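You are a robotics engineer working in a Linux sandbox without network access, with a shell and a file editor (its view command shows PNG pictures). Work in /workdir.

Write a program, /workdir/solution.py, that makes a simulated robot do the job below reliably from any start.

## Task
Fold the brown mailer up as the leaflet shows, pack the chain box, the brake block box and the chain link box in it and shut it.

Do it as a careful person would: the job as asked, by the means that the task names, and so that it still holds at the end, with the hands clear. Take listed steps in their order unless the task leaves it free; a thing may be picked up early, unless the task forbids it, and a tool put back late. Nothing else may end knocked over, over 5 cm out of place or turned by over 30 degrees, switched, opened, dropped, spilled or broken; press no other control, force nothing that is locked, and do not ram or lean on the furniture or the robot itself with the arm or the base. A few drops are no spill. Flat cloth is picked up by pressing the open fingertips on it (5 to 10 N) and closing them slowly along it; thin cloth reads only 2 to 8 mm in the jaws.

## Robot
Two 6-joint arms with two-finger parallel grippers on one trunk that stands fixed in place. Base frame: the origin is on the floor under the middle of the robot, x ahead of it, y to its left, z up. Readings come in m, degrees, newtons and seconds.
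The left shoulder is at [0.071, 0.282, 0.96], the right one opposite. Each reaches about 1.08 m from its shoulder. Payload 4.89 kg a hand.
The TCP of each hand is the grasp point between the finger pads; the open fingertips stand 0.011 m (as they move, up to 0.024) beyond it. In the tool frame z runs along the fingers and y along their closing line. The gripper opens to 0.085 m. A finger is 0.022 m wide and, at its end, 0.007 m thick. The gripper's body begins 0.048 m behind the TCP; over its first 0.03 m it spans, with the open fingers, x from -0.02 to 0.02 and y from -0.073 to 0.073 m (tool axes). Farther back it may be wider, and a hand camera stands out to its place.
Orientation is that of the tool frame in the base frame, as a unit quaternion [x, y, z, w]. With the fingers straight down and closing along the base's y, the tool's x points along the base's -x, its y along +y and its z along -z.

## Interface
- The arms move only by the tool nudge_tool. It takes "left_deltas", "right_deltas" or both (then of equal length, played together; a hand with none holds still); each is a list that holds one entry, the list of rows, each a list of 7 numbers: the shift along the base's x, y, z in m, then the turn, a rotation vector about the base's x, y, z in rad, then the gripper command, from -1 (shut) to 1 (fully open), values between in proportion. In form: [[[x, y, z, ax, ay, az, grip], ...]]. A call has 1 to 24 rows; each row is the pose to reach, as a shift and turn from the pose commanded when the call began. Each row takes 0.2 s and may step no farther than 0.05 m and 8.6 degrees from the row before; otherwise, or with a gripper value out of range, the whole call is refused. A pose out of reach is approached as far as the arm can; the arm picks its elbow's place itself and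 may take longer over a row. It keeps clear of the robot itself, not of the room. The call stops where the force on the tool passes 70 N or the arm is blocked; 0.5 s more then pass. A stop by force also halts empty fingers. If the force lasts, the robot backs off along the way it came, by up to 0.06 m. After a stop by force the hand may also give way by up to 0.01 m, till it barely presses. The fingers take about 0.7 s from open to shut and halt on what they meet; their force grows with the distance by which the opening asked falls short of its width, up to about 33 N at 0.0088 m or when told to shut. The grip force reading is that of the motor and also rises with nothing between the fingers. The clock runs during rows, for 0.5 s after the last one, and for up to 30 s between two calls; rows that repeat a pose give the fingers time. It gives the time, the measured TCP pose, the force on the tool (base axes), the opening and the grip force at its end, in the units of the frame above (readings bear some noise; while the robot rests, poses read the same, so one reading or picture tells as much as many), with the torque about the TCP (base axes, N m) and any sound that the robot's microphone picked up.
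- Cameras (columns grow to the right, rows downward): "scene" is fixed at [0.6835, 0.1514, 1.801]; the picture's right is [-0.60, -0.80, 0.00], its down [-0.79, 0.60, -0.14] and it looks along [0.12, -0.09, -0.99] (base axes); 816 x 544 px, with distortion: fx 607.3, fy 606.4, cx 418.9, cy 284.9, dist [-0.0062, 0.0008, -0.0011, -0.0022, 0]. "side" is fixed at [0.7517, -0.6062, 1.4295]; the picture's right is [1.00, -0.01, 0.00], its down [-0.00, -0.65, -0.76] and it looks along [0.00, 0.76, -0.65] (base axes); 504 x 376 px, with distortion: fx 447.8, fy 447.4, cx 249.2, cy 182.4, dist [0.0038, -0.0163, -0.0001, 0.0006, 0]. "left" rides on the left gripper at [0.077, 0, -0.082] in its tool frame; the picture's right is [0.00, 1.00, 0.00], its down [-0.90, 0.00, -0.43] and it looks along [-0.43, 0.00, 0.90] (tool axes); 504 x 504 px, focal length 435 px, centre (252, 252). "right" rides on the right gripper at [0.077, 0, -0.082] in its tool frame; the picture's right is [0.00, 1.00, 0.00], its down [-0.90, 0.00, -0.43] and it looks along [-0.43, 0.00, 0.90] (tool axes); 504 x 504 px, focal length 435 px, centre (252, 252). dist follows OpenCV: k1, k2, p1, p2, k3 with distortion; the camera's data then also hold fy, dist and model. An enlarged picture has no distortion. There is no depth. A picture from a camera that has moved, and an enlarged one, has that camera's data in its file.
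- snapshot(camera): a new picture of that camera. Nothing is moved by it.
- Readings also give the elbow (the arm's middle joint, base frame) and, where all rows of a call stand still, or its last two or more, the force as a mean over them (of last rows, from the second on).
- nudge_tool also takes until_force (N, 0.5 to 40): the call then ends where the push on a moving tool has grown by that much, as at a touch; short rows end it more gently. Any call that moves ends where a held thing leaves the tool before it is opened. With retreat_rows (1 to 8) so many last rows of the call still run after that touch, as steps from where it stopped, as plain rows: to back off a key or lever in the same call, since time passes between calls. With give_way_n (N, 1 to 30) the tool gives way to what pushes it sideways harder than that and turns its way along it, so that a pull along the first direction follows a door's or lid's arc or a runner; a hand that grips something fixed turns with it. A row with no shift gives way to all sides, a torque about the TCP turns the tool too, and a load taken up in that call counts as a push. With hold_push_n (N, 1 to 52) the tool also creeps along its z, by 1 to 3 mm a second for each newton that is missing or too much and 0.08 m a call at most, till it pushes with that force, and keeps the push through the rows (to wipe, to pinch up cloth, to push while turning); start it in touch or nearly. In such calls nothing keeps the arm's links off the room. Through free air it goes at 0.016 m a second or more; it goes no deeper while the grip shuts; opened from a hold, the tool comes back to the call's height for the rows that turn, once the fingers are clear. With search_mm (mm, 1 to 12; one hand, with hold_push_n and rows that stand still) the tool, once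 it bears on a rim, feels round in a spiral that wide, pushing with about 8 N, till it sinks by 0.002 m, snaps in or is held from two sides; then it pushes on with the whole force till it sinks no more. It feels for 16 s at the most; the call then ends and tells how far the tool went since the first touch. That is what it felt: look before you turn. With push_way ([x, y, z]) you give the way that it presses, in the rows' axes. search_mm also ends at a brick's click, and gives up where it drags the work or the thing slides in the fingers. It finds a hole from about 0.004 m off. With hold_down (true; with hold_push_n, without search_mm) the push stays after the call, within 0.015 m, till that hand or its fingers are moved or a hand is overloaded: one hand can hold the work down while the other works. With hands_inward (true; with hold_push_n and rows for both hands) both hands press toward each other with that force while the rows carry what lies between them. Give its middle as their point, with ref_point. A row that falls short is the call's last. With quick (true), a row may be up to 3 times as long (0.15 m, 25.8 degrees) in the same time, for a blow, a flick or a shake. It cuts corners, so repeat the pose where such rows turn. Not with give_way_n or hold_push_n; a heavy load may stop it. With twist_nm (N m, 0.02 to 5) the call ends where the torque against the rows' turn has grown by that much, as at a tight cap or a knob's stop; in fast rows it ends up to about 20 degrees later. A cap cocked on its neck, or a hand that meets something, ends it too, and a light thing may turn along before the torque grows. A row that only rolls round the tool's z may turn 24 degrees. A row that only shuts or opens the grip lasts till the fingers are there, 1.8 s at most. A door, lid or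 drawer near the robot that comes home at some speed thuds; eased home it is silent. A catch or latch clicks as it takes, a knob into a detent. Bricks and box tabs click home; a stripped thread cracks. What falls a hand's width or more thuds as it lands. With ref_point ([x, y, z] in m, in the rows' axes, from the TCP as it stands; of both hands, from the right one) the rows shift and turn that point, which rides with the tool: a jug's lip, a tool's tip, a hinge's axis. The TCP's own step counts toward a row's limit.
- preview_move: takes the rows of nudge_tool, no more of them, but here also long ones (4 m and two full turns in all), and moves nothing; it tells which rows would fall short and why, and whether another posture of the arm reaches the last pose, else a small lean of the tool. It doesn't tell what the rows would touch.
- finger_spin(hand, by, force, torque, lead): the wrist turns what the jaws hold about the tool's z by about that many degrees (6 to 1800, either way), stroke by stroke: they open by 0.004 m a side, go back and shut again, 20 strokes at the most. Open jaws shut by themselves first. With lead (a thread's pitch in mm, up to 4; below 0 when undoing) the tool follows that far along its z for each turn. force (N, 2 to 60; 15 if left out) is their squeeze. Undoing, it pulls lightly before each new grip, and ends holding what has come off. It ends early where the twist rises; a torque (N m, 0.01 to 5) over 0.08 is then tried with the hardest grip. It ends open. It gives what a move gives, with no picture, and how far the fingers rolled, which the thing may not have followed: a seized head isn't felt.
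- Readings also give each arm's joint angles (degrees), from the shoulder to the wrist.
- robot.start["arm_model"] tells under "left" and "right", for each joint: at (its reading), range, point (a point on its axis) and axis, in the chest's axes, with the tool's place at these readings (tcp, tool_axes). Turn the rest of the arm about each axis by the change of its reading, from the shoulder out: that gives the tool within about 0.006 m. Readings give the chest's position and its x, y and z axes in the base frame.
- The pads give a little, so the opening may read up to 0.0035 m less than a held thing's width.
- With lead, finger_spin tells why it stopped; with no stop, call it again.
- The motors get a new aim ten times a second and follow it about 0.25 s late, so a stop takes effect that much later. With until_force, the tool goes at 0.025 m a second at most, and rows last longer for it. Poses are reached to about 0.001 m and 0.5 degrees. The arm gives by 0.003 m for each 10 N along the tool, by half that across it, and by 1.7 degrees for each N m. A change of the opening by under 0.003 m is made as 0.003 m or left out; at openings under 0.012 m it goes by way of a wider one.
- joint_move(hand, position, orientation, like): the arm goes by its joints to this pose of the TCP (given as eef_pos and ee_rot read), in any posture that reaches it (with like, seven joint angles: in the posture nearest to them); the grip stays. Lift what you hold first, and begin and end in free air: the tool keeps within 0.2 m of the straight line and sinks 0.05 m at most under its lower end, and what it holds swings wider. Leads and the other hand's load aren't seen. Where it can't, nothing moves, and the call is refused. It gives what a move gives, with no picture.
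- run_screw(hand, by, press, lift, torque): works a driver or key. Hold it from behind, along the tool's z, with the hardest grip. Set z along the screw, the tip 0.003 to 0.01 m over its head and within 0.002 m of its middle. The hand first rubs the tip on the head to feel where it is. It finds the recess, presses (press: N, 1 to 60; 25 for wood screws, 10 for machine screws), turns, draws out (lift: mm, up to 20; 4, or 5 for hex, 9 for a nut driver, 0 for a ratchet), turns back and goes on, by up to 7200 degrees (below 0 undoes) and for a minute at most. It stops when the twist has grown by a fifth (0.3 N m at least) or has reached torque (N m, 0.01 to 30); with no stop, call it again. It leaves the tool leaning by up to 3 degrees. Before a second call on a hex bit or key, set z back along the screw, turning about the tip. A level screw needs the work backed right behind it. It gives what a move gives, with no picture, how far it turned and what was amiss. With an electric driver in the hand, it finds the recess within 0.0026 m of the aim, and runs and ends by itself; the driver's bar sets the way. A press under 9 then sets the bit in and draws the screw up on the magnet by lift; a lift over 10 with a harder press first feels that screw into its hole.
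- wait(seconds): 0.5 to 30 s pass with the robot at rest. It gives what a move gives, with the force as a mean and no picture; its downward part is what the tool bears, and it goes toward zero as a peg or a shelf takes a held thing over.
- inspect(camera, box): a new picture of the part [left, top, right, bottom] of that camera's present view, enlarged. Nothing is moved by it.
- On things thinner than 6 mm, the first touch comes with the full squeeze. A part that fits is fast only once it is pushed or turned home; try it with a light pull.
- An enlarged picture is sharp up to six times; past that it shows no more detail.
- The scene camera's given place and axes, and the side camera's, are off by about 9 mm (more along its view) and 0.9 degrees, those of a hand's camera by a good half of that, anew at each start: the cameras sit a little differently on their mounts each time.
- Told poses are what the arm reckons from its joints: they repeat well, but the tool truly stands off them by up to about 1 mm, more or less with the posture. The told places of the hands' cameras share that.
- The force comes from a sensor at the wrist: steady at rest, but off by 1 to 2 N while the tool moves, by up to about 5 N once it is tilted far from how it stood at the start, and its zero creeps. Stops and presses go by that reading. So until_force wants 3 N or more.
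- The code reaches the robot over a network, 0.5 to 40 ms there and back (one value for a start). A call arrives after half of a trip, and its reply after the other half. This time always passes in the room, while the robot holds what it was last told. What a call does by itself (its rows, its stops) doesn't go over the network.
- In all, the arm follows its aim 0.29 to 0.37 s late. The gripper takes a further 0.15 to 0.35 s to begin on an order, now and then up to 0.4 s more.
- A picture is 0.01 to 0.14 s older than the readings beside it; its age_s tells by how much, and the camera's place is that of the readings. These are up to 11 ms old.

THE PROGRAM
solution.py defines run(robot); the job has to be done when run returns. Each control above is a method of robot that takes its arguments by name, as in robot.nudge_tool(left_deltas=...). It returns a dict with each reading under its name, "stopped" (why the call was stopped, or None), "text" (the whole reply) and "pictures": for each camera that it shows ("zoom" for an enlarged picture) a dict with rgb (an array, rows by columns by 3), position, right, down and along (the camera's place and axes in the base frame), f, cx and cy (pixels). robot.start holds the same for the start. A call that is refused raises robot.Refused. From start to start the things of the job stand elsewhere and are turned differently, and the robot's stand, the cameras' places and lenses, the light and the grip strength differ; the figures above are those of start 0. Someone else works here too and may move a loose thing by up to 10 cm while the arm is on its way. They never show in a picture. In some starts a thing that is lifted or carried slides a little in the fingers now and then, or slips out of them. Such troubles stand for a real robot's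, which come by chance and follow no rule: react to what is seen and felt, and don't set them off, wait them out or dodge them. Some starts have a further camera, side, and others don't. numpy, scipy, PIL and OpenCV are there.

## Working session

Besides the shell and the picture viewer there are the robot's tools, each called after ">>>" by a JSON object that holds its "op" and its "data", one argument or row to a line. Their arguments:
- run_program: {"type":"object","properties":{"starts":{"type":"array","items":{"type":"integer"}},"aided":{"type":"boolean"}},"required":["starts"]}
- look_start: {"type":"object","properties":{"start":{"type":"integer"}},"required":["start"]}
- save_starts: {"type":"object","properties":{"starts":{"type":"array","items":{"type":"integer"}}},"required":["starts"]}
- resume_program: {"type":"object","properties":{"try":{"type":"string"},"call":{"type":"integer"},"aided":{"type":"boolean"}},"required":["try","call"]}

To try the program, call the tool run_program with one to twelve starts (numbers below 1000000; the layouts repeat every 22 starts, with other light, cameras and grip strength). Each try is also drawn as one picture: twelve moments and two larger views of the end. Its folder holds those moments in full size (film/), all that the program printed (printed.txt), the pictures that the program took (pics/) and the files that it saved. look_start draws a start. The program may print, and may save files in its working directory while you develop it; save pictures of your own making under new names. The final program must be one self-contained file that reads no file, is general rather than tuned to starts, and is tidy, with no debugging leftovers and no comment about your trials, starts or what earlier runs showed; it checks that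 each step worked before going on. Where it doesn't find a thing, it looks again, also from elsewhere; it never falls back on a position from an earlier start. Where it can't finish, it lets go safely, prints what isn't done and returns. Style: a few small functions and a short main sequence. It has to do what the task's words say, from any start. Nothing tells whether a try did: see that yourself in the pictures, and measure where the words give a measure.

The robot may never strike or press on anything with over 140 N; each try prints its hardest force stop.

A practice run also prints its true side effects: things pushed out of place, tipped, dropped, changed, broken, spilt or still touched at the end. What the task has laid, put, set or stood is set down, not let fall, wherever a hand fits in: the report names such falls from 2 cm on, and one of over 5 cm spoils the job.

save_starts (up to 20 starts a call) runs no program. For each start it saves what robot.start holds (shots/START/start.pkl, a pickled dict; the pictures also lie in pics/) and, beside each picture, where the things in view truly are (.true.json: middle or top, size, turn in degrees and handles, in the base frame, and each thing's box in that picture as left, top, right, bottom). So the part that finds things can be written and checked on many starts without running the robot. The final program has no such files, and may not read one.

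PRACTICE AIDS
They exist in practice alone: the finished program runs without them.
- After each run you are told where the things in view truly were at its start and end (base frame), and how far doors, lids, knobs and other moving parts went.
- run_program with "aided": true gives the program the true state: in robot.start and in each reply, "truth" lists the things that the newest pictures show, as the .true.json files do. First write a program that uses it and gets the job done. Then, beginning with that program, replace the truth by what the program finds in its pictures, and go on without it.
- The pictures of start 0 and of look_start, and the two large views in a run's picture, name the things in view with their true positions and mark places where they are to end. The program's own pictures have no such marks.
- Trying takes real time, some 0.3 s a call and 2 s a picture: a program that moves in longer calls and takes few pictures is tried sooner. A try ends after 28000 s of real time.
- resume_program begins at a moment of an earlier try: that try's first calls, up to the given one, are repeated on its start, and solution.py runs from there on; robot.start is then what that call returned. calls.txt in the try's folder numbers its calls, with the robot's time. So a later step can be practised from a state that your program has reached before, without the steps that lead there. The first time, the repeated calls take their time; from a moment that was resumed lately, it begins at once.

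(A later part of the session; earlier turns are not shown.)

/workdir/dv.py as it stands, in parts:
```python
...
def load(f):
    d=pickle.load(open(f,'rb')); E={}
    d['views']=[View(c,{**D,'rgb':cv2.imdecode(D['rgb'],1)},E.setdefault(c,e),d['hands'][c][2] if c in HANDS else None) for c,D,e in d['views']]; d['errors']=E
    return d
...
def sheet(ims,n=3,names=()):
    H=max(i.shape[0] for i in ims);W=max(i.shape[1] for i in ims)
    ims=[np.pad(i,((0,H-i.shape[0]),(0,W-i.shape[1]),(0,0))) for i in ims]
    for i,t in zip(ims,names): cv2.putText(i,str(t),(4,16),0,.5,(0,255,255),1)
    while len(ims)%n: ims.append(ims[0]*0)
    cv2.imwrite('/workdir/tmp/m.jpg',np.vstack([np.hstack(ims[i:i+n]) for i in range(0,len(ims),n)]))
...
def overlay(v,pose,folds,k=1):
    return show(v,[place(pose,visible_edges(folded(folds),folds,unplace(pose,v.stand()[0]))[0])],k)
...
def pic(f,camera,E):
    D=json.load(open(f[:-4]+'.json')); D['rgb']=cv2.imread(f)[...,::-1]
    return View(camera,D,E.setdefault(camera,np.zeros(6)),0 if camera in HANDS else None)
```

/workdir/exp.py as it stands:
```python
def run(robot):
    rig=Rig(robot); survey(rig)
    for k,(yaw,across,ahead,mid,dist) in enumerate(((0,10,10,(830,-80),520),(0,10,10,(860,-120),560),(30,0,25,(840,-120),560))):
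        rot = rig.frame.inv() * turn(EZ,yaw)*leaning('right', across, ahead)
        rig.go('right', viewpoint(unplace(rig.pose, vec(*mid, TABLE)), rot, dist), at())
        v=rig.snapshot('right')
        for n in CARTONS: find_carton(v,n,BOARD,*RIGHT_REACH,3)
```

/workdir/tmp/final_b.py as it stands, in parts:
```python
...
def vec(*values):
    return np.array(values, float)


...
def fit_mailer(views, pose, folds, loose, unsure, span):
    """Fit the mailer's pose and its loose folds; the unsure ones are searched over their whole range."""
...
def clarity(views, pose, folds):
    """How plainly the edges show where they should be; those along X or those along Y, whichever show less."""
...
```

```bash
cd /workdir && cat src/f_pack.py src/z_dev.py mk.sh G dv.py res.py
```

```text
# ------------------------------------------------------------------ packing

OVER_CARTONS, OVER_WALLS = 48, 98  # heights of the fingertips while they carry


def slide_box(rig, hand, distance):
    """Slide the box to the left by the wall that the hand clamps."""
    rig.go(hand, at(rig.tip(hand)))
    rig.shift(hand, rig.frame.inv().apply(EY * distance), speed=60)
    rig.pose = rig.pose + EY * distance
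    rig.press(hand, 15, hold_down=True)


def out_of_reach(rig):
    """By how much the box stands too far left for the right hand to reach into it."""
    x, y = rig.pose[:2] - ARM_AXIS['right']
    return max(0, y - np.sqrt(880 ** 2 - x ** 2))


def search_carton(rig, name):
    """Rough pose of a carton: from overhead, else by the hand's camera from two sides, at last round where it was."""
    last_place = place(rig.pose, rig.tip('right'))[:2], 180
    for lean, (middle, radius), least in ((None, RIGHT_REACH, .8), ((10, 25), RIGHT_REACH, .8),
                                          ((35, 0), RIGHT_REACH, .72), ((10, 10), last_place, .3)):
        if lean:
            rot = rig.frame.inv() * leaning('right', *lean)
            rig.go('right', viewpoint(unplace(rig.pose, vec(*middle, TABLE)), rot, 350 + radius / 2), at())
        else:
            park(rig, ['right'])
        pose, score = find_carton(rig.snapshot('right' if lean else 'scene'), name, BOARD, middle, radius, 3)
        if score > least:
            return pose
    raise Lost(f'the {name} is not in sight')


def spot_carton(rig, name, levels):
    """Pose, match and level of a carton that lies under the right hand."""
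    view, below = rig.snapshot('right'), place(rig.pose, rig.tip('right'))
    return max(((*find_carton(view, name, level, below, 60, 1.5), level) for level in levels),
               key=lambda found: found[1])


def footprint(rig, name, pose):
    """Points round a carton, in the mailer's frame."""
    length, width, _ = CARTONS[name][0]
    return unplace(rig.pose, place(pose, rim(rectangle(-length / 2, length / 2, -width / 2, width / 2), 0, 5)[0]))


def in_mailer(rig, name, pose):
    return within(PANELS['floor'][3], footprint(rig, name, pose), 5).all()


def over_carton(rig, pose, height, gap=None):
    """The waypoint at this height on the way down to a carton."""
    rot = rig.frame.inv() * outreach('right', pose) * turn(EZ, (pose[2] + 70) % 180 - 70) * DOWN
    fingers = rot.apply(EZ)
    return at(unplace(rig.pose, place(pose, EZ * 18)) + fingers * (height - 18) / fingers[2], rot, gap)


def shove_carton(rig, name, pose, axis, distance, height=BOARD + 6):
    """Push a carton lengthwise (axis 0) or crosswise (1) toward the middle of the reach; gives its new pose."""
    way = turn(EZ, pose[2] + 90 * axis).apply(EX)
    way *= np.copysign(1, way[:2] @ (RIGHT_REACH[0] - pose[:2]))
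    behind = pose - way * (CARTONS[name][0][axis] / 2 + 10)
    start, end = behind - way * 12, behind + way * distance
    rig.go('right', over_carton(rig, pose, height + 45), over_carton(rig, start, height + 45, 0), *jaws(0))
    rig.go('right', over_carton(rig, start, height), until_force=4, speed=22)
    rig.go('right', over_carton(rig, end, max(height, rig.tip('right')[2] + 1)), speed=40)
    rig.go('right', over_carton(rig, end - way * 8, height + 45))
    return pose + way * distance


def close_in(rig, name, pose):
    """Bring the open fingers just over a carton, looking on the way; gives its pose and level."""
    levels = 0, BOARD, 18, BOARD + 18
    rig.go('right', over_carton(rig, pose, BOARD + 100, CARTONS[name][0][1] + 20), at())
    pose, score, level = spot_carton(rig, name, levels)
    need(score > .3, f'the {name} is not under the hand', Lost)
    if score < .8 or not rig.go('right', over_carton(rig, pose, level + 34), at(), until_force=5, speed=24):
        shove_carton(rig, name, pose, 1, 50, 36)  # topples one that stands on edge
        raise Lost(f'the {name} does not lie flat')
    pose, score, level = spot_carton(rig, name, levels)
    need(score > .8, f'the {name} has moved', Lost)
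    rig.go('right', over_carton(rig, pose, level + 30))
    return pose, level


def pick_carton(rig, name, pose, clearance):
    """Feel for what the carton lies on, grip it this far above that and lift it; gives where it lay."""
    def slant():
        return abs(rig.rot['right'].apply(EY)[2])

    if footprint(rig, name, pose)[:, 1].mean() > -175 and out_of_reach(rig) < 40:
        slide_box(rig, 'left', 90)
    pose, level = close_in(rig, name, pose)
    if slant() > sin(9.5):
        too_far = np.linalg.norm(pose[:2] - ARM_AXIS['right']) - 910
        pose, level = close_in(rig, name, shove_carton(rig, name, pose, 1, too_far))
    rig.go('right', over_carton(rig, pose, level if level > BOARD else -3), until_force=4, speed=18)
    tip, raised = rig.tip('right'), slant() * rig.gap['right'] / 2
    if tip[2] - raised > max(level, BOARD) + 5:
        shove_carton(rig, name, pose, 0, 85)
        raise Lost(f'the fingers had no room round the {name}')
    height = min(tip[2] - raised, level) + clearance - .4 * raised
    rig.go('right', at((*tip[:2], max(tip[2] + 1.5, height))), *jaws(CARTONS[name][0][1] - 4, 4))
    rig.loaded = True
    rig.go('right', over_carton(rig, pose, OVER_CARTONS), speed=100)
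    return pose


def carry_route(rig, yaw):
    """Waypoints from where a carton was lifted, low and round the lid's right wing, to over the mailer."""
    (x, y, z), rot, _ = rig.aimed('right')
    return [at((x, min(y, -245), z), rot), at((10, -245, z), turn(EZ, yaw) * DOWN),
            at((-4, -185, OVER_WALLS)), at((-4, -10, OVER_WALLS))]


def set_down(rig, spot):
    """Lower the carton till it is borne and let it go; False if something stops it well above the spot."""
    above = rig.aimed('right')[0]
    rig.go('right', spot, until_force=8, speed=22)
    if rig.tip('right')[2] < min(spot[0][2] + 30, 55):
        rig.loaded = False
        rig.go('right', at(rig.tip('right')), *jaws(rig.opening('right') + 6, 4))
    rig.go('right', at(above), at(), speed=100)
    return not rig.loaded


def lay_in_mailer(rig, name, origin, level, yaw):
    """Carry the held carton into the mailer; if there is no room for it, put it back."""
    if out_of_reach(rig) > 40:
        rig.shift('right', EY * min(0, -320 - rig.tip('right')[1]))
        slide_box(rig, 'left', -out_of_reach(rig))
    route = carry_route(rig, yaw)
    rig.go('right', *route)
    if not set_down(rig, at((0, -10, level))):
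        rig.go('right', *route[::-1], over_carton(rig, origin, OVER_CARTONS))
        need(set_down(rig, over_carton(rig, origin, 0)), f'the {name} cannot be set down')
    pose, score, _ = spot_carton(rig, name, [level])
    need(score > .7 and in_mailer(rig, name, pose), f'the {name} is not seen in the mailer', Lost)


def leave_mailer(rig):
    """Raise the right hand and take it out from under the lid."""
    x, y, z = rig.aimed('right')[0]
    rig.go('right', at((.9 * x, y, max(z, 118))), at((.9 * x - 20, min(y, -170), max(z, 125))))


def pack(rig, name, level, yaw, clearance):
    """Lay a carton in the mailer at this level, finding it anew whenever it was moved or has slipped."""
    for _ in range(8):
        try:
            pose = search_carton(rig, name)
            if not in_mailer(rig, name, pose):
                lay_in_mailer(rig, name, pick_carton(rig, name, pose, clearance), level, yaw)
            return
        except Lost as trouble:
            print(f'Looking again: {trouble}.')
        finally:
            leave_mailer(rig)
    raise Failed(f'the {name} is not packed')




# ---- dev only
import sys, pickle, time as _time
np.set_printoptions(precision=1, suppress=True, linewidth=200)
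def say(*a):
    with open('log.txt', 'a') as f: print(*a, file=f)
def short(n): return ''.join(w[0] for w in n.replace('brown mailer ','').replace('lid wing','wing').split())
class Spy:
    def __init__(s, robot):
        s.r=robot; s.start=robot.start; s.Refused=robot.Refused; s.n=0; s.state={}; s.rig=None; s.truth={}; s.note(robot.start)
    def note(s,r):
        for t in r.get('truth',[]): s.truth[t['name']]=dict(t,call=s.n)
    def true_pose(s):
        m=s.truth.get('brown mailer')
        return m and vec(m['centre'][0]*1000,m['centre'][1]*1000,(m['yaw']+270)%360-180)
    def true_folds(s): return {k[13:].replace('lid wing','wing'):t['now'] for k,t in s.truth.items() if 'now' in t}
    def __getattr__(s, name):
        def call(**kw):
            r=getattr(s.r,name)(**kw); s.n+=1; s.note(r); g=s.rig
            f=sys._getframe(1)
            while 'self' in f.f_locals or f.f_code.co_name.startswith('<'): f=f.f_back
            o=f"{s.n} {f.f_code.co_name}:{f.f_lineno-f.f_code.co_firstlineno}"+('' if name=='nudge_tool' else ' '+name[:4]+' '+kw.get('camera',''))
            j=lambda v:','.join(str(round(x)) for x in v)
            if g and 'left_eef_pos' in r:
                old=g.reply; g.reply=r
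                for h in HANDS:
                    if h+'_deltas' in kw or np.linalg.norm(g.force(h))>40:
                        o+=f" {h[0].upper()}({j(g.tip(h))})"+(f" F({j(g.force(h))})" if np.linalg.norm(g.force(h))>2.5 else '')+(f" o{g.opening(h):.1f}" if g.opening(h)>.5 else '')
                g.reply=old
            n={short(k):str(round(v)) for k,v in s.true_folds().items()}
            if g and s.truth.get('brown mailer'):
                p=s.true_pose(); n['M']=j(unplace(g.pose,vec(*p[:2],TABLE))[:2])+f",{p[2]-g.pose[2]:.0f}".replace('-0','0')+(f"t{s.truth['brown mailer']['tilt']}" if s.truth['brown mailer']['tilt'] else '')
            for k in CARTONS:
                t=s.truth.get(k)
                if g and t and t['call']==s.n and 'left_eef_pos' in r:
                    key=(tuple(t['centre']),t['tilt'])
                    if s.state.setdefault(k,key)!=key: o+=f" {short(k)}=({j(unplace(g.pose,vec(*t['centre'])*1000))})"+(f"t{t['tilt']}" if t['tilt'] else ''); s.state[k]=key
            o+=''.join(f' {k}={v}' for k,v in sorted(n.items()) if s.state.get(k,'0')!=v); s.state.update(n)
            if name in ('nudge_tool','wait','joint_move'):
                extra=[l for l in r['text'].split('\n') if not l.startswith(('left_','right_','chest','time','stops so','truth')) and 'joints allow' not in l]
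                if extra: o+=' >> '+' | '.join(extra)[:160]
            say(o)
            for c,p in r.get('pictures',{}).items(): p['call']=s.n
            return r
        return call
def dump(g,views,tag,**more):
    s=g.robot
    pickle.dump(dict(views=[(v.camera,{**v.data,'rgb':cv2.imencode('.png',v.data['rgb'])[1]},v.error.copy()) for v in views],pose=g.pose,folds=dict(g.folds),
        true_pose=s.true_pose(),true_folds=s.true_folds(),truth=s.truth,hands={h:g.aimed(h) for h in HANDS},**more),open(f'v_{s.n:03}_{tag}.pkl','wb'))
_Rig=Rig
class Rig(_Rig):
    def __init__(s,robot):
        spy=Spy(robot); super().__init__(spy); spy.rig=s
        global RIG; RIG=s
_clar=clarity
def clarity(views,pose,folds):
    c=_clar(views,pose,folds); s=RIG.robot; tf=s.true_folds(); dump(RIG,views,'look',fit=(pose,folds))
    if tf: say(f"  fit {c:.2f}",*[f"{short(k)}{folds[k]-tf[k]:+.0f}" for k in folds if k in tf and abs(folds[k]-tf[k])>3.5],*([pose-s.true_pose()] if abs(pose-s.true_pose()).max()>2 else []))
    else: say(f"  fit {c:.2f}",pose,*[f"{short(k)}={folds[k]:.0f}" for k in folds if folds[k]!=RIG.folds[k]])
    return c
_fc=find_carton
def find_carton(view,name,level,*a):
    p,sc=_fc(view,name,level,*a); t=RIG.robot.truth.get(name); dump(RIG,[view],'carton',name=name); e=p.copy()
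    if t: e-=vec(t['centre'][0]*1000,t['centre'][1]*1000,t['yaw']); e[2]=(e[2]+90)%180-90
    if sys._getframe(1).f_code.co_name!='<genexpr>': say(f"  {view.camera} {short(name)} {sc:.2f}",e)
    return p,sc
_cal=calibrate
def calibrate(views,rough):
    dump(RIG,views,'cal'); return _cal(views,rough)
def _err(name,p):
    t=RIG.robot.truth.get(name); e=p.copy()
    if t: e-=vec(t['centre'][0]*1000,t['centre'][1]*1000,t['yaw']); e[2]=(e[2]+90)%180-90
    return e
_sc=spot_carton
def spot_carton(rig,name,levels):
    p,sc,level=_sc(rig,name,levels); say(f"  {short(name)}@{level:.0f} {sc:.2f}",_err(name,p)); return p,sc,level
_se=search_carton
def search_carton(rig,name):
    p=_se(rig,name); say(f"  search {short(name)}",_err(name,p)); return p
#!/bin/sh
# mk.sh: final build; mk.sh dev: with logging; mk.sh exp: with logging and exp.py's run
cd /workdir; case "$1" in dev) cat src/[a-z]_*.py;; exp) cat src/[a-z]_*.py exp.py;; *) cat src/[a-y]_*.py;; esac > solution.py
#!/bin/sh
# G run first last: one log, compact
awk -v a=${2:-0} -v b=${3:-9999} '{if($1+0>0)n=$1+0} n>=a&&n<=b' /workdir/runs/$1/log.txt | grep -v ' insp [a-z]*$\| snap [a-z]*$\|^[0-9]* look:[0-9] [LR]([-0-9,]*)$' | sed 's/stopped in row \([0-9]*\) ([a-z]* hand): the force on the tool changed.*/touch\1/; s/; the commanded pose.*//' | cut -c1-200
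import glob,pickle,time,sys
exec(''.join(open(f).read() for f in sorted(glob.glob('/workdir/src/[a-y]_*.py'))))
np.set_printoptions(precision=1,suppress=True,linewidth=200)
def load(f):
    d=pickle.load(open(f,'rb')); E={}
    d['views']=[View(c,{**D,'rgb':cv2.imdecode(D['rgb'],1)},E.setdefault(c,e),d['hands'][c][2] if c in HANDS else None) for c,D,e in d['views']]; d['errors']=E
    return d
def show(v,pts=(),k=1,gamma=.7):
    im=cv2.resize((255*(v.rgb/255)**gamma).astype(np.uint8)[...,::-1],None,fx=k,fy=k,interpolation=cv2.INTER_CUBIC)
    for P,c in zip(pts,((255,0,0),(0,0,255),(0,255,0))):
        for p in (v.project(P)+.5)*k-.5:
            if abs(p).max()<5000: cv2.circle(im,tuple(np.rint(p*16).astype(int)),12,c,-1,cv2.LINE_AA,4)
    return im
def sheet(ims,n=3,names=()):
    H=max(i.shape[0] for i in ims);W=max(i.shape[1] for i in ims)
    ims=[np.pad(i,((0,H-i.shape[0]),(0,W-i.shape[1]),(0,0))) for i in ims]
    for i,t in zip(ims,names): cv2.putText(i,str(t),(4,16),0,.5,(0,255,255),1)
    while len(ims)%n: ims.append(ims[0]*0)
    cv2.imwrite('/workdir/tmp/m.jpg',np.vstack([np.hstack(ims[i:i+n]) for i in range(0,len(ims),n)]))
def spare(hand,tip,rot,gap=0):
    s=SIDE[hand]; z=rot.apply(EZ); W=tip-z*(242.2+finger_length(gap))-vec(60,s*420,960)
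    a=np.arctan2(W[1],W[0])+s*np.arcsin(127/np.hypot(*W[:2])); n=vec(-np.sin(a),np.cos(a),0)
    W4=W-100*unit(np.cross(z,n)); return 817-np.linalg.norm(W4-n*(W4@n))
def short(n): return ''.join(w[0] for w in n.split())
def overlay(v,pose,folds,k=1):
    return show(v,[place(pose,visible_edges(folded(folds),folds,unplace(pose,v.stand()[0]))[0])],k)
import json
def pic(f,camera,E):
    D=json.load(open(f[:-4]+'.json')); D['rgb']=cv2.imread(f)[...,::-1]
    return View(camera,D,E.setdefault(camera,np.zeros(6)),0 if camera in HANDS else None)
"""res.py RUN CALL 'bearing hands' 'statements': build solution.py to resume RUN at CALL (a nudge call) with the Rig's state"""
import sys,glob,pickle,subprocess
run,call,bearing,code=sys.argv[1],int(sys.argv[2]),sys.argv[3].split(),sys.argv[4]
E={}
for f in sorted(glob.glob(f'/workdir/runs/{run}/v_*_look.pkl')):
    d=pickle.load(open(f,'rb')); E.update({c:e.tolist() for c,_,e in d['views']})
    if int(f.split('/v_')[1][:3])<=call: last=d
pose,folds=last['fit']
subprocess.run(['sh','/workdir/mk.sh','dev'])
open("/workdir/solution.py","a").write(open("/workdir/drop.py").read()+f'''
def run(robot):
    robot.start['pictures']={{c:robot.snapshot(camera=c)['pictures'][c] for c in ('scene','left','right')}}
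    rig=Rig(robot); rig.pose=vec(*{pose.tolist()}); rig.folds={ {k:float(v) for k,v in folds.items()} }
    rig.errors={{c:vec(*e) for c,e in {E}.items()}}; rig.bearing=set({bearing})
    for h in rig.bearing: rig.gap[h]=0
    if rig.folds.get('right wall top',0)>60: rig.loose-={{'front wall','back wall'}}
    try:
        {code}
    except (Failed,robot.Refused) as e: print('FAILED',e)
    let_go(rig)
''')
```

```bash
cd /workdir && tail -40 runs/081_start112/calls.txt | cut -c1-220; ls runs/081_start112/pics | tail -20; tail -45 runs/081_start123/calls.txt | cut -c1-200;  ls runs/081_start123/pics | tail -24
```

```text
267 583.3 s nudge_tool
268 586.4 s nudge_tool
269 586.4 s snapshot
270 586.4 s inspect
271 591.2 s nudge_tool
272 593.3 s nudge_tool
273 595.0 s nudge_tool
274 597.7 s nudge_tool
275 600.0 s nudge_tool
276 600.0 s snapshot
277 600.0 s inspect
278 604.8 s nudge_tool
279 606.3 s nudge_tool
280 611.2 s nudge_tool
281 617.7 s wait
282 619.2 s nudge_tool
283 621.0 s nudge_tool
284 623.7 s nudge_tool
285 623.7 s snapshot
286 623.8 s inspect
287 630.4 s nudge_tool
288 634.1 s nudge_tool
289 636.1 s wait
290 639.3 s nudge_tool
291 642.4 s nudge_tool
292 642.4 s snapshot
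293 642.4 s inspect
294 647.2 s nudge_tool
295 649.5 s nudge_tool
296 649.5 s snapshot
297 649.5 s inspect
298 654.3 s nudge_tool
299 659.4 s nudge_tool
300 664.1 s nudge_tool
301 667.9 s nudge_tool
302 671.2 s nudge_tool
303 672.7 s nudge_tool
304 674.4 s nudge_tool
305 675.8 s nudge_tool
306 678.9 s nudge_tool
309_right.json
309_right.png
310_zoom.json
310_zoom.png
317_left.json
317_left.png
318_zoom.json
318_zoom.png
326_left.json
326_left.png
327_zoom.json
327_zoom.png
334_left.json
334_left.png
335_zoom.json
335_zoom.png
338_right.json
338_right.png
339_zoom.json
339_zoom.png
249 553.8 s nudge_tool
250 553.8 s snapshot
251 559.4 s nudge_tool
252 559.4 s snapshot
253 564.8 s nudge_tool
254 564.8 s snapshot
255 567.4 s nudge_tool
256 570.1 s nudge_tool
257 572.5 s nudge_tool
258 573.5 s nudge_tool
259 578.2 s nudge_tool
260 581.8 s nudge_tool
261 583.5 s nudge_tool
262 584.9 s nudge_tool
263 584.9 s snapshot
264 587.5 s nudge_tool
265 589.9 s nudge_tool
266 589.9 s snapshot
267 590.0 s inspect
268 595.1 s nudge_tool
269 598.5 s nudge_tool
270 600.5 s wait
271 602.8 s nudge_tool
272 607.0 s nudge_tool
273 607.0 s snapshot
274 607.0 s inspect
275 613.2 s nudge_tool
276 616.7 s nudge_tool
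277 618.7 s wait
278 621.0 s nudge_tool
279 624.2 s nudge_tool
280 624.2 s snapshot
281 624.3 s inspect
282 630.5 s nudge_tool
283 634.0 s nudge_tool
284 636.0 s wait
285 638.3 s nudge_tool
286 641.6 s nudge_tool
287 641.6 s snapshot
288 641.6 s inspect
289 646.8 s nudge_tool
290 649.1 s nudge_tool
291 650.8 s nudge_tool
292 652.8 s nudge_tool
293 654.9 s nudge_tool
290_scene.json
290_scene.png
292_right.json
292_right.png
294_right.json
294_right.png
304_right.json
304_right.png
307_right.json
307_right.png
308_zoom.json
308_zoom.png
314_right.json
314_right.png
315_zoom.json
315_zoom.png
322_right.json
322_right.png
323_zoom.json
323_zoom.png
329_right.json
329_right.png
330_zoom.json
330_zoom.png
```

```bash
cd /workdir && python3 -c "
from dv import *
r='runs/081_start123/pics/'
fs=['307_right','308_zoom','314_right','315_zoom','329_right','330_zoom']
sheet([cv2.resize(cv2.imread(r+f+'.png'),(440,440)) for f in fs],3,fs)
" && sh mk.sh dev
```

```text
(no output)
```

View /workdir/tmp/m.jpg

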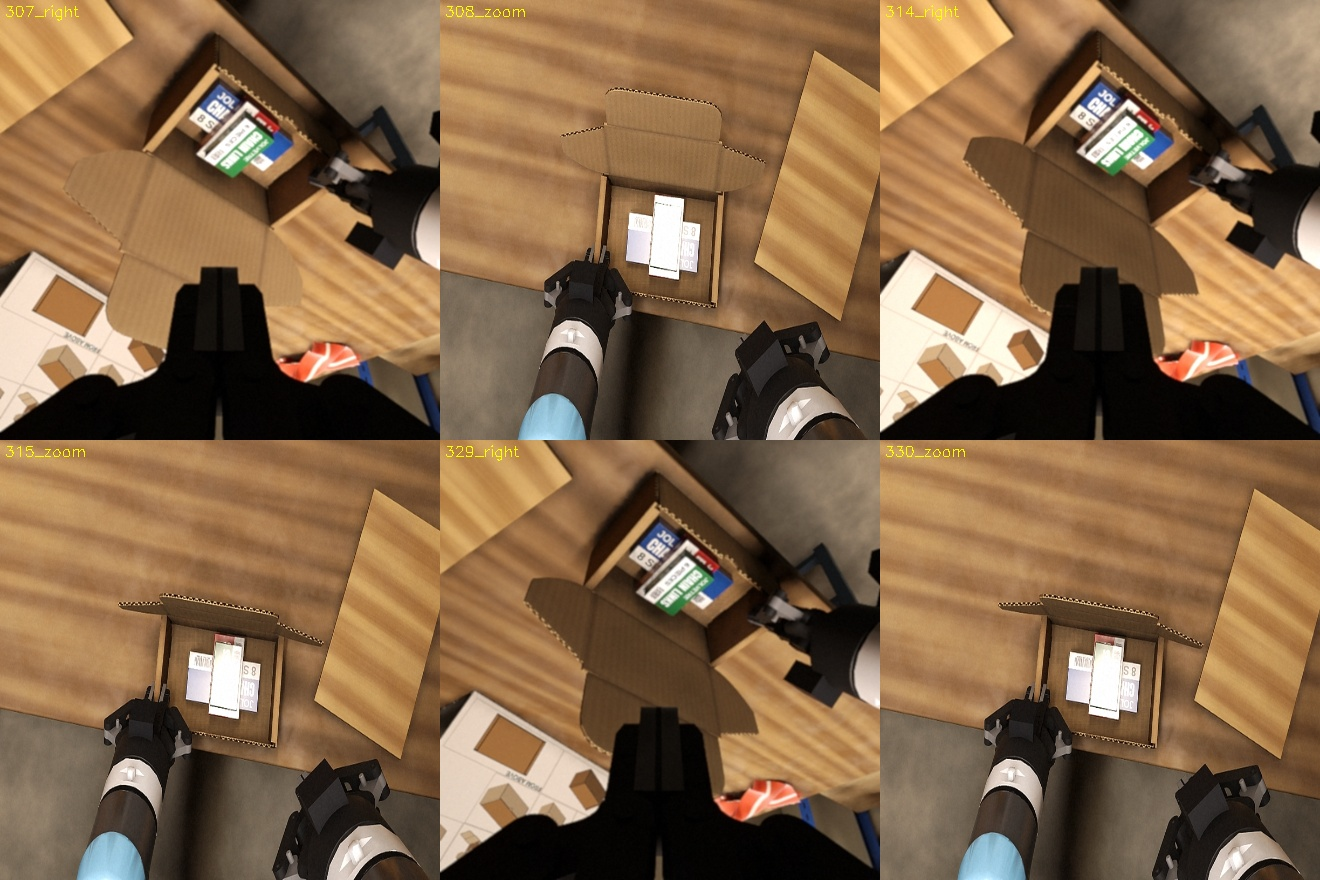

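>>> {"op": "run_program", "data": {
  "starts": [112,123],
  "aided": true
}}

```text
start 112: the program ran to its end; ended at 765 s after 344 calls; force stops 0; side effects: none; picture: runs/082_start112/film.png
truly, at the start (base frame, m): brown mailer middle [0.763, 0.29, 0.741], turned -73.0 degrees; chain box middle [0.699, -0.152, 0.758], turned 83.0 degrees; brown mailer inside top [0.767, 0.291, 0.743], turned -73.0 degrees; brake block box middle [0.786, -0.161, 0.758], turned 78.0 degrees; chain link box middle [0.869, -0.184, 0.757], turned 85.0 degrees; brown mailer left front ear middle [0.642, 0.373, 0.741], turned to -0.0 degrees (shut 90.0, open 0.0); brown mailer front wall middle [0.674, 0.263, 0.741], turned to 0.0 degrees (shut 90.0, open 0.0); brown mailer left outer wall middle [0.725, 0.414, 0.741], turned to -0.0 degrees (shut 90.0, open 0.0); brown mailer right front ear middle [0.709, 0.153, 0.741], turned to -0.0 degrees (shut 90.0, open 0.0); brown mailer left wall top middle [0.713, 0.452, 0.741], turned to 0.0 degrees (shut 90.0, open 0.0); brown mailer left inner wall middle [0.702, 0.49, 0.741], turned to 0.0 degrees (shut 90.0, open 0.0); order board middle [0.786, -0.166, 0.744], turned 81.0 degrees; brown mailer right outer wall middle [0.801, 0.166, 0.741], turned to -0.0 degrees (shut 90.0, open 0.0); brown mailer left back ear middle [0.817, 0.427, 0.741], turned to 0.0 degrees (shut 90.0, open 0.0); brown mailer back wall middle [0.852, 0.317, 0.741], turned to -0.0 degrees (shut 90.0, open 0.0); brown mailer right wall top middle [0.813, 0.127, 0.741], turned to 0.0 degrees (shut 90.0, open 0.0)
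truly, at the end (base frame, m): brown mailer middle [0.669, 0.21, 0.741], turned -88.0 degrees; chain box middle [0.67, 0.202, 0.752], turned 92.0 degrees; brown mailer inside top [0.673, 0.21, 0.743], turned -88.0 degrees; brake block box middle [0.674, 0.2, 0.77], turned 3.0 degrees; chain link box middle [0.679, 0.199, 0.787], turned 3.0 degrees; brown mailer left wall top middle [0.665, 0.3, 0.814], turned to 90.9 degrees (shut 90.0, open 0.0); brown mailer left front ear middle [0.634, 0.299, 0.777], turned to 89.5 degrees (shut 90.0, open 0.0); brown mailer left outer wall middle [0.665, 0.304, 0.778], turned to 89.6 degrees (shut 90.0, open 0.0); brown mailer left lid wing middle [0.667, 0.29, 0.787], turned to 94.4 degrees (shut 90.0, open 0.0); brown mailer left inner wall middle [0.666, 0.297, 0.778], turned to 88.5 degrees (shut 90.0, open 0.0); brown mailer left back ear middle [0.696, 0.302, 0.776], turned to 89.5 degrees (shut 90.0, open 0.0)
truly, parts that move: brown mailer left front ear turns from 90 (shut) to 0 (open) degrees: -0 at the start, -4.2 to 165.1 on the way, 89.5 at the end; brown mailer front wall turns from 90 (shut) to 0 (open) degrees: 0 at the start, -4.1 to 136.9 on the way, 89.3 at the end; brown mailer left outer wall turns from 90 (shut) to 0 (open) degrees: -0 at the start, -0.1 to 90.4 on the way, 89.6 at the end; brown mailer right front ear turns from 90 (shut) to 0 (open) degrees: -0 at the start, -4.2 to 164.8 on the way, 89.5 at the end; brown mailer left wall top turns from 90 (shut) to 0 (open) degrees: 0 at the start, -0.2 to 95 on the way, 90.9 at the end; brown mailer left inner wall turns from 90 (shut) to 0 (open) degrees: 0 at the start, 0 to 149.4 on the way, 88.5 at the end; brown mailer right outer wall turns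 from 90 (shut) to 0 (open) degrees: -0 at the start, -0 to 90.4 on the way, 89.6 at the end; brown mailer left back ear turns from 90 (shut) to 0 (open) degrees: 0 at the start, 0 to 163.3 on the way, 89.5 at the end
Looking again: the carton is not in the fingers.
Looking again: the carton is not in the fingers.
The mailer is folded, packed and shut.

start 123: the program ran to its end; ended at 695 s after 309 calls; force stops 0; side effects: none; picture: runs/082_start123/film.png
truly, at the start (base frame, m): brown mailer middle [0.76, 0.342, 0.741], turned -99.0 degrees; chain box middle [0.695, -0.043, 0.758], turned 75.0 degrees; brown mailer inside top [0.764, 0.342, 0.743], turned -99.0 degrees; brake block box middle [0.78, -0.064, 0.758], turned 70.0 degrees; chain link box middle [0.859, -0.097, 0.757], turned 77.0 degrees; order board middle [0.779, -0.069, 0.744], turned 73.0 degrees; brown mailer front wall middle [0.669, 0.357, 0.741], turned to 0.0 degrees (shut 90.0, open 0.0); brown mailer left front ear middle [0.688, 0.471, 0.741], turned to -0.0 degrees (shut 90.0, open 0.0); brown mailer right inner wall middle [0.726, 0.136, 0.741], turned to 0.0 degrees (shut 90.0, open 0.0); brown mailer right front ear middle [0.651, 0.244, 0.741], turned to -0.0 degrees (shut 90.0, open 0.0); brown mailer right wall top middle [0.733, 0.175, 0.741], turned to 0.0 degrees (shut 90.0, open 0.0); brown mailer left outer wall middle [0.781, 0.471, 0.741], turned to -0.0 degrees (shut 90.0, open 0.0); brown mailer left wall top middle [0.788, 0.51, 0.741], turned to 0.0 degrees (shut 90.0, open 0.0); brown mailer right outer wall middle [0.739, 0.214, 0.741], turned to -0.0 degrees (shut 90.0, open 0.0); brown mailer left inner wall middle [0.794, 0.549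, 0.741], turned to 0.0 degrees (shut 90.0, open 0.0); brown mailer back wall middle [0.852, 0.327, 0.741], turned to -0.0 degrees (shut 90.0, open 0.0)
truly, at the end (base frame, m): brown mailer middle [0.671, 0.201, 0.741], turned -87.0 degrees; chain box middle [0.674, 0.192, 0.752], turned 93.0 degrees; brown mailer inside top [0.675, 0.201, 0.743], turned -87.0 degrees; brake block box middle [0.678, 0.19, 0.77], turned 2.0 degrees; chain link box middle [0.677, 0.19, 0.787], turned 3.0 degrees; brown mailer left wall top middle [0.667, 0.291, 0.814], turned to 92.1 degrees (shut 90.0, open 0.0); brown mailer left front ear middle [0.635, 0.289, 0.777], turned to 89.5 degrees (shut 90.0, open 0.0); brown mailer left outer wall middle [0.667, 0.294, 0.778], turned to 89.6 degrees (shut 90.0, open 0.0); brown mailer left lid wing middle [0.669, 0.28, 0.786], turned to 95.3 degrees (shut 90.0, open 0.0); brown mailer left inner wall middle [0.667, 0.287, 0.778], turned to 87.4 degrees (shut 90.0, open 0.0); brown mailer left back ear middle [0.697, 0.293, 0.776], turned to 89.5 degrees (shut 90.0, open 0.0)
truly, parts that move: brown mailer front wall turns from 90 (shut) to 0 (open) degrees: 0 at the start, -4 to 138.2 on the way, 89.3 at the end; brown mailer left front ear turns from 90 (shut) to 0 (open) degrees: -0 at the start, -6.3 to 163.6 on the way, 89.5 at the end; brown mailer right inner wall turns from 90 (shut) to 0 (open) degrees: 0 at the start, 0 to 147.8 on the way, 89.2 at the end; brown mailer right front ear turns from 90 (shut) to 0 (open) degrees: -0 at the start, -6.3 to 161.9 on the way, 89.5 at the end; brown mailer right wall top turns from 90 (shut) to 0 (open) degrees: 0 at the start, -0.1 to 94 on the way, 90.3 at the end; brown mailer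 left outer wall turns from 90 (shut) to 0 (open) degrees: -0 at the start, -0 to 90.4 on the way, 89.6 at the end; brown mailer left wall top turns from 90 (shut) to 0 (open) degrees: 0 at the start, -0.2 to 94.9 on the way, 92.1 at the end; brown mailer right outer wall turns from 90 (shut) to 0 (open) degrees: -0 at the start, -0 to 90.4 on the way, 89.6 at the end
The mailer is folded, packed and shut.
```

```bash
cd /workdir && n=$(grep -n crease_wing runs/082_start123/log.txt | head -1 | cut -d: -f2 | cut -d' ' -f1); ./G 082_start123 $((n-4)); echo; n=$(grep -n crease_wing runs/082_start112/log.txt | head -1 | cut -d: -f2 | cut -d' ' -f1); ./G 082_start112 $((n-4))
```

```text
261 leave_mailer:3 R(-23,-169,125) o47.5
262 look:5 R(-91,-113,323) fw=89
  fit 0.39
265 crease_wing:7 R(105,-128,99) F(-2,0,-2) cb=(0,-9,12) clb=(3,-11,47) M=-1,1,-1
266 crease_wing:8 R(56,-38,118) F(-3,1,-2) cb=(2,-8,12) bbb=(6,-9,30) clb=(5,-10,48) M=1,1,1 l=-19 rw=172 rwt=91
267 crease_wing:10 wait  M=1,1,0 l=-20
268 crease_wing:11 R(45,-199,154) F(-2,0,-2) cb=(1,-8,12) bbb=(5,-10,30) l=-16 rw=95
  fit 0.40
272 clamp:3 R(-25,-89,50) F(1,0,-2) o30.4 cb=(0,-9,12) M=-2,2,-1
273 pinches:2 R(-25,-89,49) F(-1,3,-2) o9.6 clb=(3,-11,48) M=-2,1,-1 riw=89
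274 grip_wall:3 R(-25,-89,49) F(-1,2,14) o9.6 clb=(4,-11,47)
275 unclamp:2 L(-70,141,125) o24.4 clb=(3,-11,47) lwt=92
276 look:5 L(-92,114,325) clb=(3,-10,47)
  fit 0.41
279 crease_tuck_flap:8 L(101,31,212) o49.5 cb=(0,-10,12) bbb=(4,-11,30) M=-2,-1,1 tf=-1
280 pinches:2 L(101,30,211) o2.6 l=-18 tf=1
281 crease_tuck_flap:10 L(89,30,176) F(0,-1,9) o2.6 cb=(1,-10,12) M=-1,-1,1 bw=87 l=-32 tf=106
282 crease_tuck_flap:11 wait 
283 crease_tuck_flap:12 L(73,30,202) F(1,-3,4) o2.6 bw=89 l=-21 tf=66
284 crease_tuck_flap:13 L(74,125,201) o39.9 cb=(0,-9,12) clb=(4,-11,48) M=-2,0,1 l=-16 tf=62
285 look:5 L(-91,114,323) clb=(3,-11,48)
  fit 0.44
288 crease_wing:7 L(104,129,98) M=-1,0,0
289 crease_wing:8 L(57,40,118) cb=(1,-11,12) bbb=(5,-12,30) clb=(5,-12,47) M=1,-2,-1 l=-20 lw=172
290 crease_wing:10 wait  M=0,-2,-1
291 crease_wing:11 L(45,201,154) cb=(1,-10,12) bbb=(4,-12,30) clb=(4,-12,48) M=0,-1,0 l=-16 lw=96
292 look:5 L(-91,115,324) cb=(0,-10,12) M=-1,-1,0
  fit 0.47
295 unclamp:2 R(-69,-140,119) F(1,-1,-3) o24.4 cb=(-1,-9,12) bbb=(3,-11,30) clb=(2,-11,47) M=-2,0,-1 rwt=90
296 look:5 R(-90,-115,324) lw=95
  fit 0.48
299 shut_lid:20 L(110,16,216) o85.1 M=0,1,0
300 shut_lid:21 L(25,16,163) F(0,2,3) o42.2 bw=90 l=13 tf=111
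301 shut_lid:23 L(-22,16,92) F(-3,0,4) o56.1 M=1,1,0 bw=91 l=60
302 shut_lid:26 L(-52,16,75) F(-1,0,3) o85.1 cb=(0,-8,12) bbb=(4,-10,30) clb=(3,-10,47) M=-3,1,1 l=90 tf=90
303 shut_lid:27 wait 
304 shut_lid:28 L(-51,16,134) o85.1
  fit 0.48 tf-4
308 park:2 R(-250,-620,300) M=1,0,0
309 park:2 L(-204,339,299)

296 leave_mailer:3 R(-23,-170,125) o48.1
  fit 0.45
300 crease_wing:7 R(105,-129,100) M=0,1,0 bw=90
301 crease_wing:8 R(57,-39,118) cb=(1,-6,12) bbb=(5,-9,30) clb=(11,-9,48) M=1,2,1 l=-19 rw=172
302 crease_wing:10 wait 
303 crease_wing:11 R(46,-200,154) clb=(10,-9,48) bw=89 l=-16 rw=95
304 look:5 R(-89,-114,324) M=1,1,1
  fit 0.47
307 clamp:3 R(-24,-90,51) o29.6 bbb=(2,-10,30) clb=(8,-11,48) M=-1,0,0
308 pinches:2 R(-24,-90,50) o9.6 riw=89
309 grip_wall:3 R(-24,-90,50) F(-2,-2,15) o9.6 clb=(8,-11,47)
310 unclamp:2 L(-71,140,122) o24.4 cb=(-2,-7,12) M=-2,0,0 fw=89 lwt=91
  fit 0.48
314 crease_tuck_flap:8 L(101,31,212) o50.0 clb=(9,-11,47) M=-1,0,0 tf=-1
315 pinches:2 L(101,30,212) F(-1,1,3) o3.0 l=-17
316 crease_tuck_flap:10 L(89,30,175) F(2,2,9) o3.0 cb=(0,-7,12) bbb=(4,-10,30) M=0,1,0 bw=87 l=-33 tf=106
317 crease_tuck_flap:11 wait  bw=88 l=-34 tf=107
318 crease_tuck_flap:12 L(73,31,202) F(1,3,4) o3.0 cb=(-1,-7,12) bbb=(3,-10,30) M=-1,1,0 bw=90 l=-22 tf=65
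319 crease_tuck_flap:13 L(73,124,201) F(1,2,2) o40.0 clb=(9,-11,48) M=0,1,0 l=-17 tf=62
320 look:5 L(-91,114,323) cb=(0,-7,12) bbb=(4,-10,30)
  fit 0.46
323 crease_wing:7 L(104,129,99) F(-1,1,2) M=0,0,0
324 crease_wing:8 L(56,39,117) F(-2,2,4) cb=(1,-9,12) bbb=(5,-12,30) clb=(10,-12,48) M=1,-1,-1 l=-19 lw=171
325 crease_wing:10 wait 
326 crease_wing:11 L(44,200,154) F(-2,0,2) bbb=(4,-12,30) bw=89 l=-17 lw=95
327 look:5 L(-91,113,323) cb=(0,-8,12) bbb=(4,-11,30) M=0,-1,0
  fit 0.48
330 unclamp:2 R(-71,-141,123) o24.4 cb=(-3,-8,12) bbb=(1,-11,30) clb=(6,-12,47) M=-3,0,0 rwt=90
331 look:5 R(-90,-115,323) lw=94
  fit 0.57
334 shut_lid:20 L(110,14,216) o85.1 M=0,0,0
335 shut_lid:21 L(25,15,162) F(-1,1,2) o42.9 bw=90 l=13 tf=111
336 shut_lid:23 L(-23,14,92) F(-3,1,4) o55.9 bw=91 l=60
337 shut_lid:26 L(-51,14,74) F(-1,0,2) o85.5 cb=(-2,-8,12) bbb=(2,-10,30) clb=(7,-11,47) M=-3,0,0 l=89 tf=90
338 shut_lid:27 wait  l=90
339 shut_lid:28 L(-52,14,133) o85.1
  fit 0.49 tf-5
343 park:2 R(-242,-632,300) M=1,0,0
344 park:2 L(-206,327,299)
```

```bash
cd /workdir && ls runs/081_start112/film; python3 -c "
from dv import *
r='runs/081_start112/'
fs=['pics/326_left','pics/334_left','pics/335_zoom','pics/338_right','pics/339_zoom']
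ims=[cv2.resize(cv2.imread(r+f+'.png'),(440,440)) for f in fs]
sheet(ims,3,fs)
"
```

```text
00_0s.png
01_30s.png
02_39s.png
03_83s.png
04_115s.png
05_171s.png
06_215s.png
07_315s.png
08_399s.png
09_525s.png
10_595s.png
11_679s.png
```

View /workdir/tmp/m.jpg

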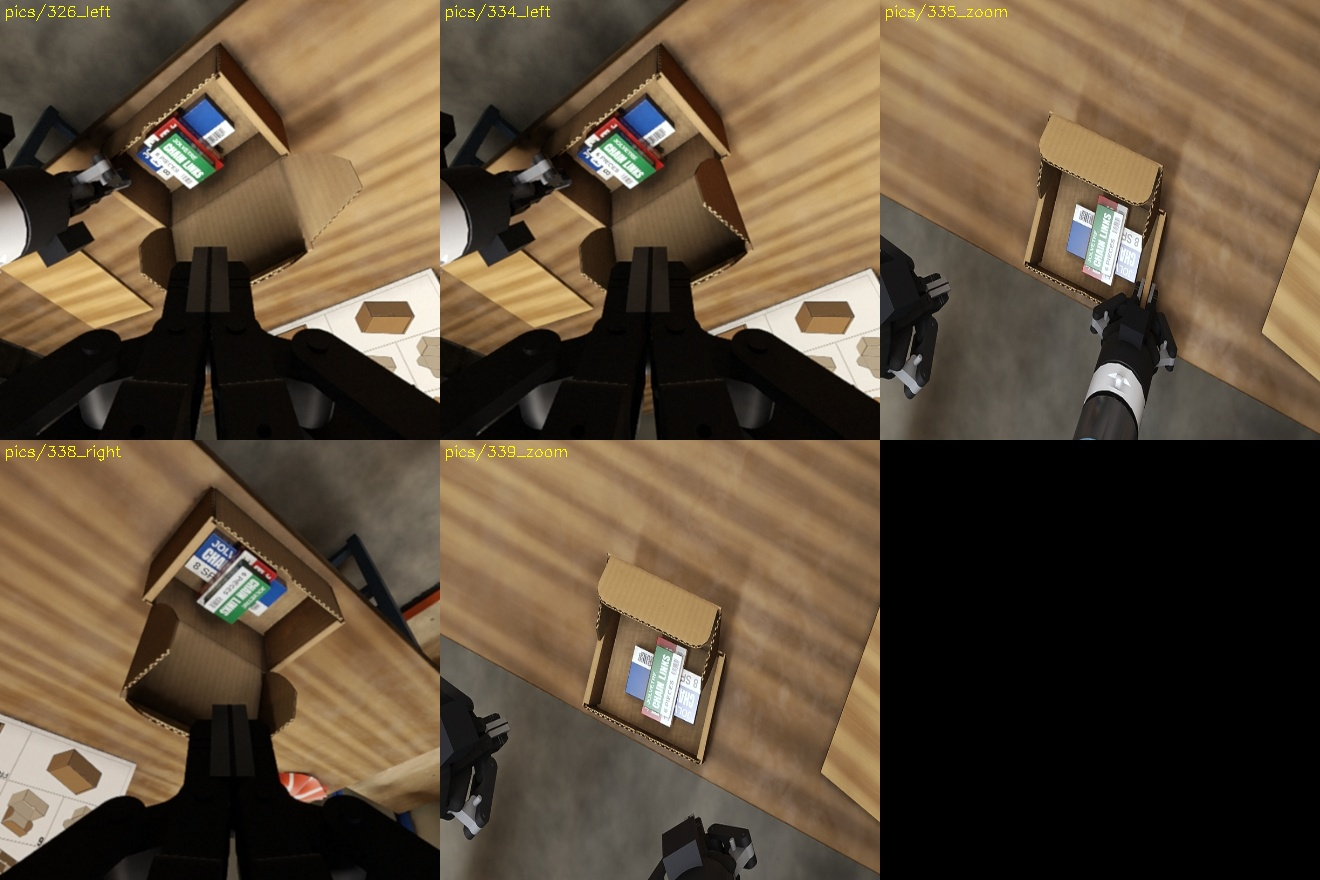

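```bash
cd /workdir && python3 -c "
from dv import *
im=cv2.imread('runs/081_start112/film.png'); print(im.shape)
im2=cv2.imread('runs/081_start112/film/11_679s.png'); print(im2.shape)
h=im.shape[0]
cv2.imwrite('tmp/m.jpg',im[int(h*.55):])
"; cat evcal.py | head -30; ls runs/081_start112/pics | grep png | head -24 | tr '\n' ' '
```

```text
(1000, 1280, 3)
(400, 640, 3)
from dv import *
for f in sorted(glob.glob(sys.argv[1]+'/v_*_cal.pkl')):
    d=load(f); V=[v for v in d['views'] if v.camera!='side']
    for v in V: v.error[:]=0
    r,s=find_blank(V[0]); F=[find_blank(v,r) for v in V]
    dev=np.array([p-d['true_pose'] for p,_ in F])
    print(f[5:17],round(s,2),dev[0],abs(dev[1:]).max(0),round(min(s for _,s in F),2),calibrate(V,r)-d['true_pose'])
000_left.png 000_right.png 000_scene.png 000_side.png 002_scene.png 003_zoom.png 005_left.png 008_left.png 010_left.png 013_left.png 017_right.png 019_right.png 023_scene.png 025_scene.png 027_scene.png 029_scene.png 041_left.png 042_zoom.png 062_left.png 063_zoom.png 075_left.png 076_zoom.png 084_left.png 085_zoom.png 
```

View /workdir/tmp/m.jpg

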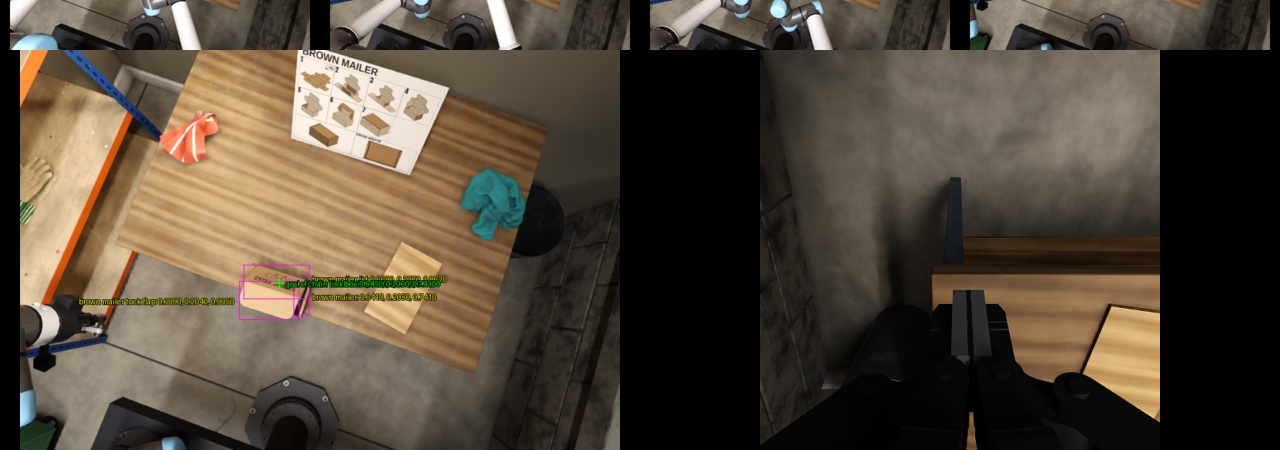

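```bash
cd /workdir && cat > tmp/t1.py <<'E'
from dv import *
def errs(run):
    E={}
    for f in sorted(glob.glob(f'runs/{run}/v_*_look.pkl')):
        d=pickle.load(open(f,'rb')); E.update({c:e for c,_,e in d['views']})
    return E,d
E,d=errs('082_start112')
r='runs/081_start112/pics/'
ims=[]
pose=vec(672,210,2); folds=dict(d['fit'][1]); folds.update({'lid':-15,'tuck flap':61})
for a,b in (('334_left','335_zoom'),('338_right','339_zoom')):
    V=[pic(r+a+'.png',a[4:],E),pic(r+b+'.png','scene',E)]
    L=['lid','tuck flap','left wing','right wing']
    pose,folds=fit_mailer(V,pose,folds,L,L,25)
    pose,folds=fit_mailer(V,pose,folds,L,L,25)
    print(pose,{k:round(folds[k],1) for k in L},clarity(V,pose,folds))
    ims+= [cv2.resize(overlay(V[0],pose,folds,2)[100:800,200:900],(600,600)),cv2.resize(overlay(V[1],pose,folds,1),(600,600))]
sheet(ims[2:],2)
E
PYTHONPATH=. python3 tmp/t1.py
```

```text
Traceback (most recent call last):
  File "/workdir/tmp/t1.py", line 1, in <module>
    from dv import *
  File "/workdir/dv.py", line 2, in <module>
    exec(''.join(open(f).read() for f in sorted(glob.glob('/workdir/src/[a-y]_*.py'))))
    ~~~~^^^^^^^^^^^^^^^^^^^^^^^^^^^^^^^^^^^^^^^^^^^^^^^^^^^^^^^^^^^^^^^^^^^^^^^^^^^^^^^
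  File "<string>", line 11, in <module>
ModuleNotFoundError: No module named 'cv2'
```

View /workdir/tmp/m.jpg

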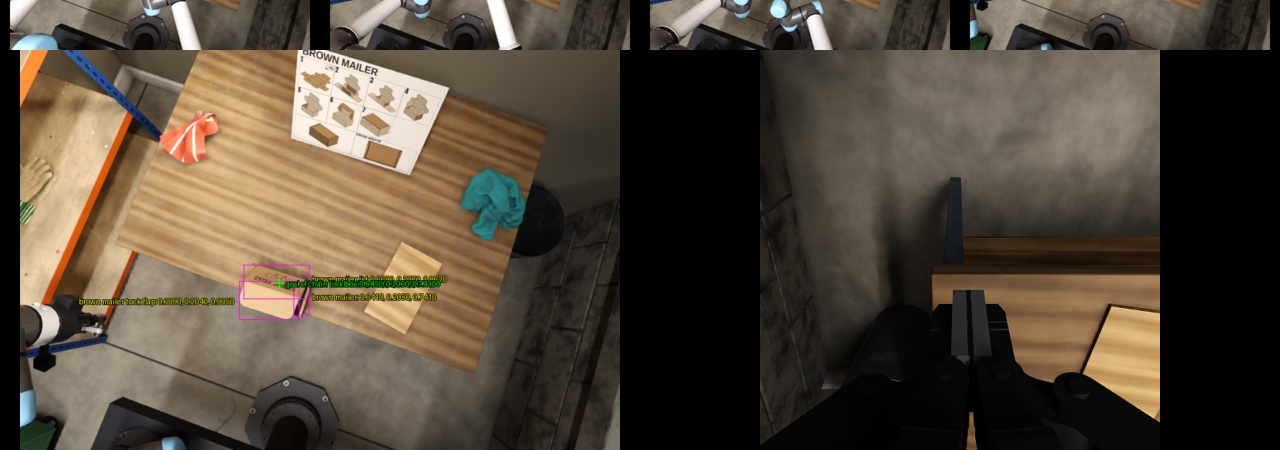

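```bash
cd /workdir && cp tmp/t1.py t1.py && python3 t1.py
```

```text
[673.5 204.3   1.5] {'lid': np.float64(-18.0), 'tuck flap': np.float64(65.7), 'left wing': np.float64(96.0), 'right wing': np.float64(95.0)} 0.4417775491218642
[672.2 203.6   1.9] {'lid': np.float64(-17.0), 'tuck flap': np.float64(65.5), 'left wing': np.float64(95.2), 'right wing': np.float64(96.0)} 0.5800198779508466
```

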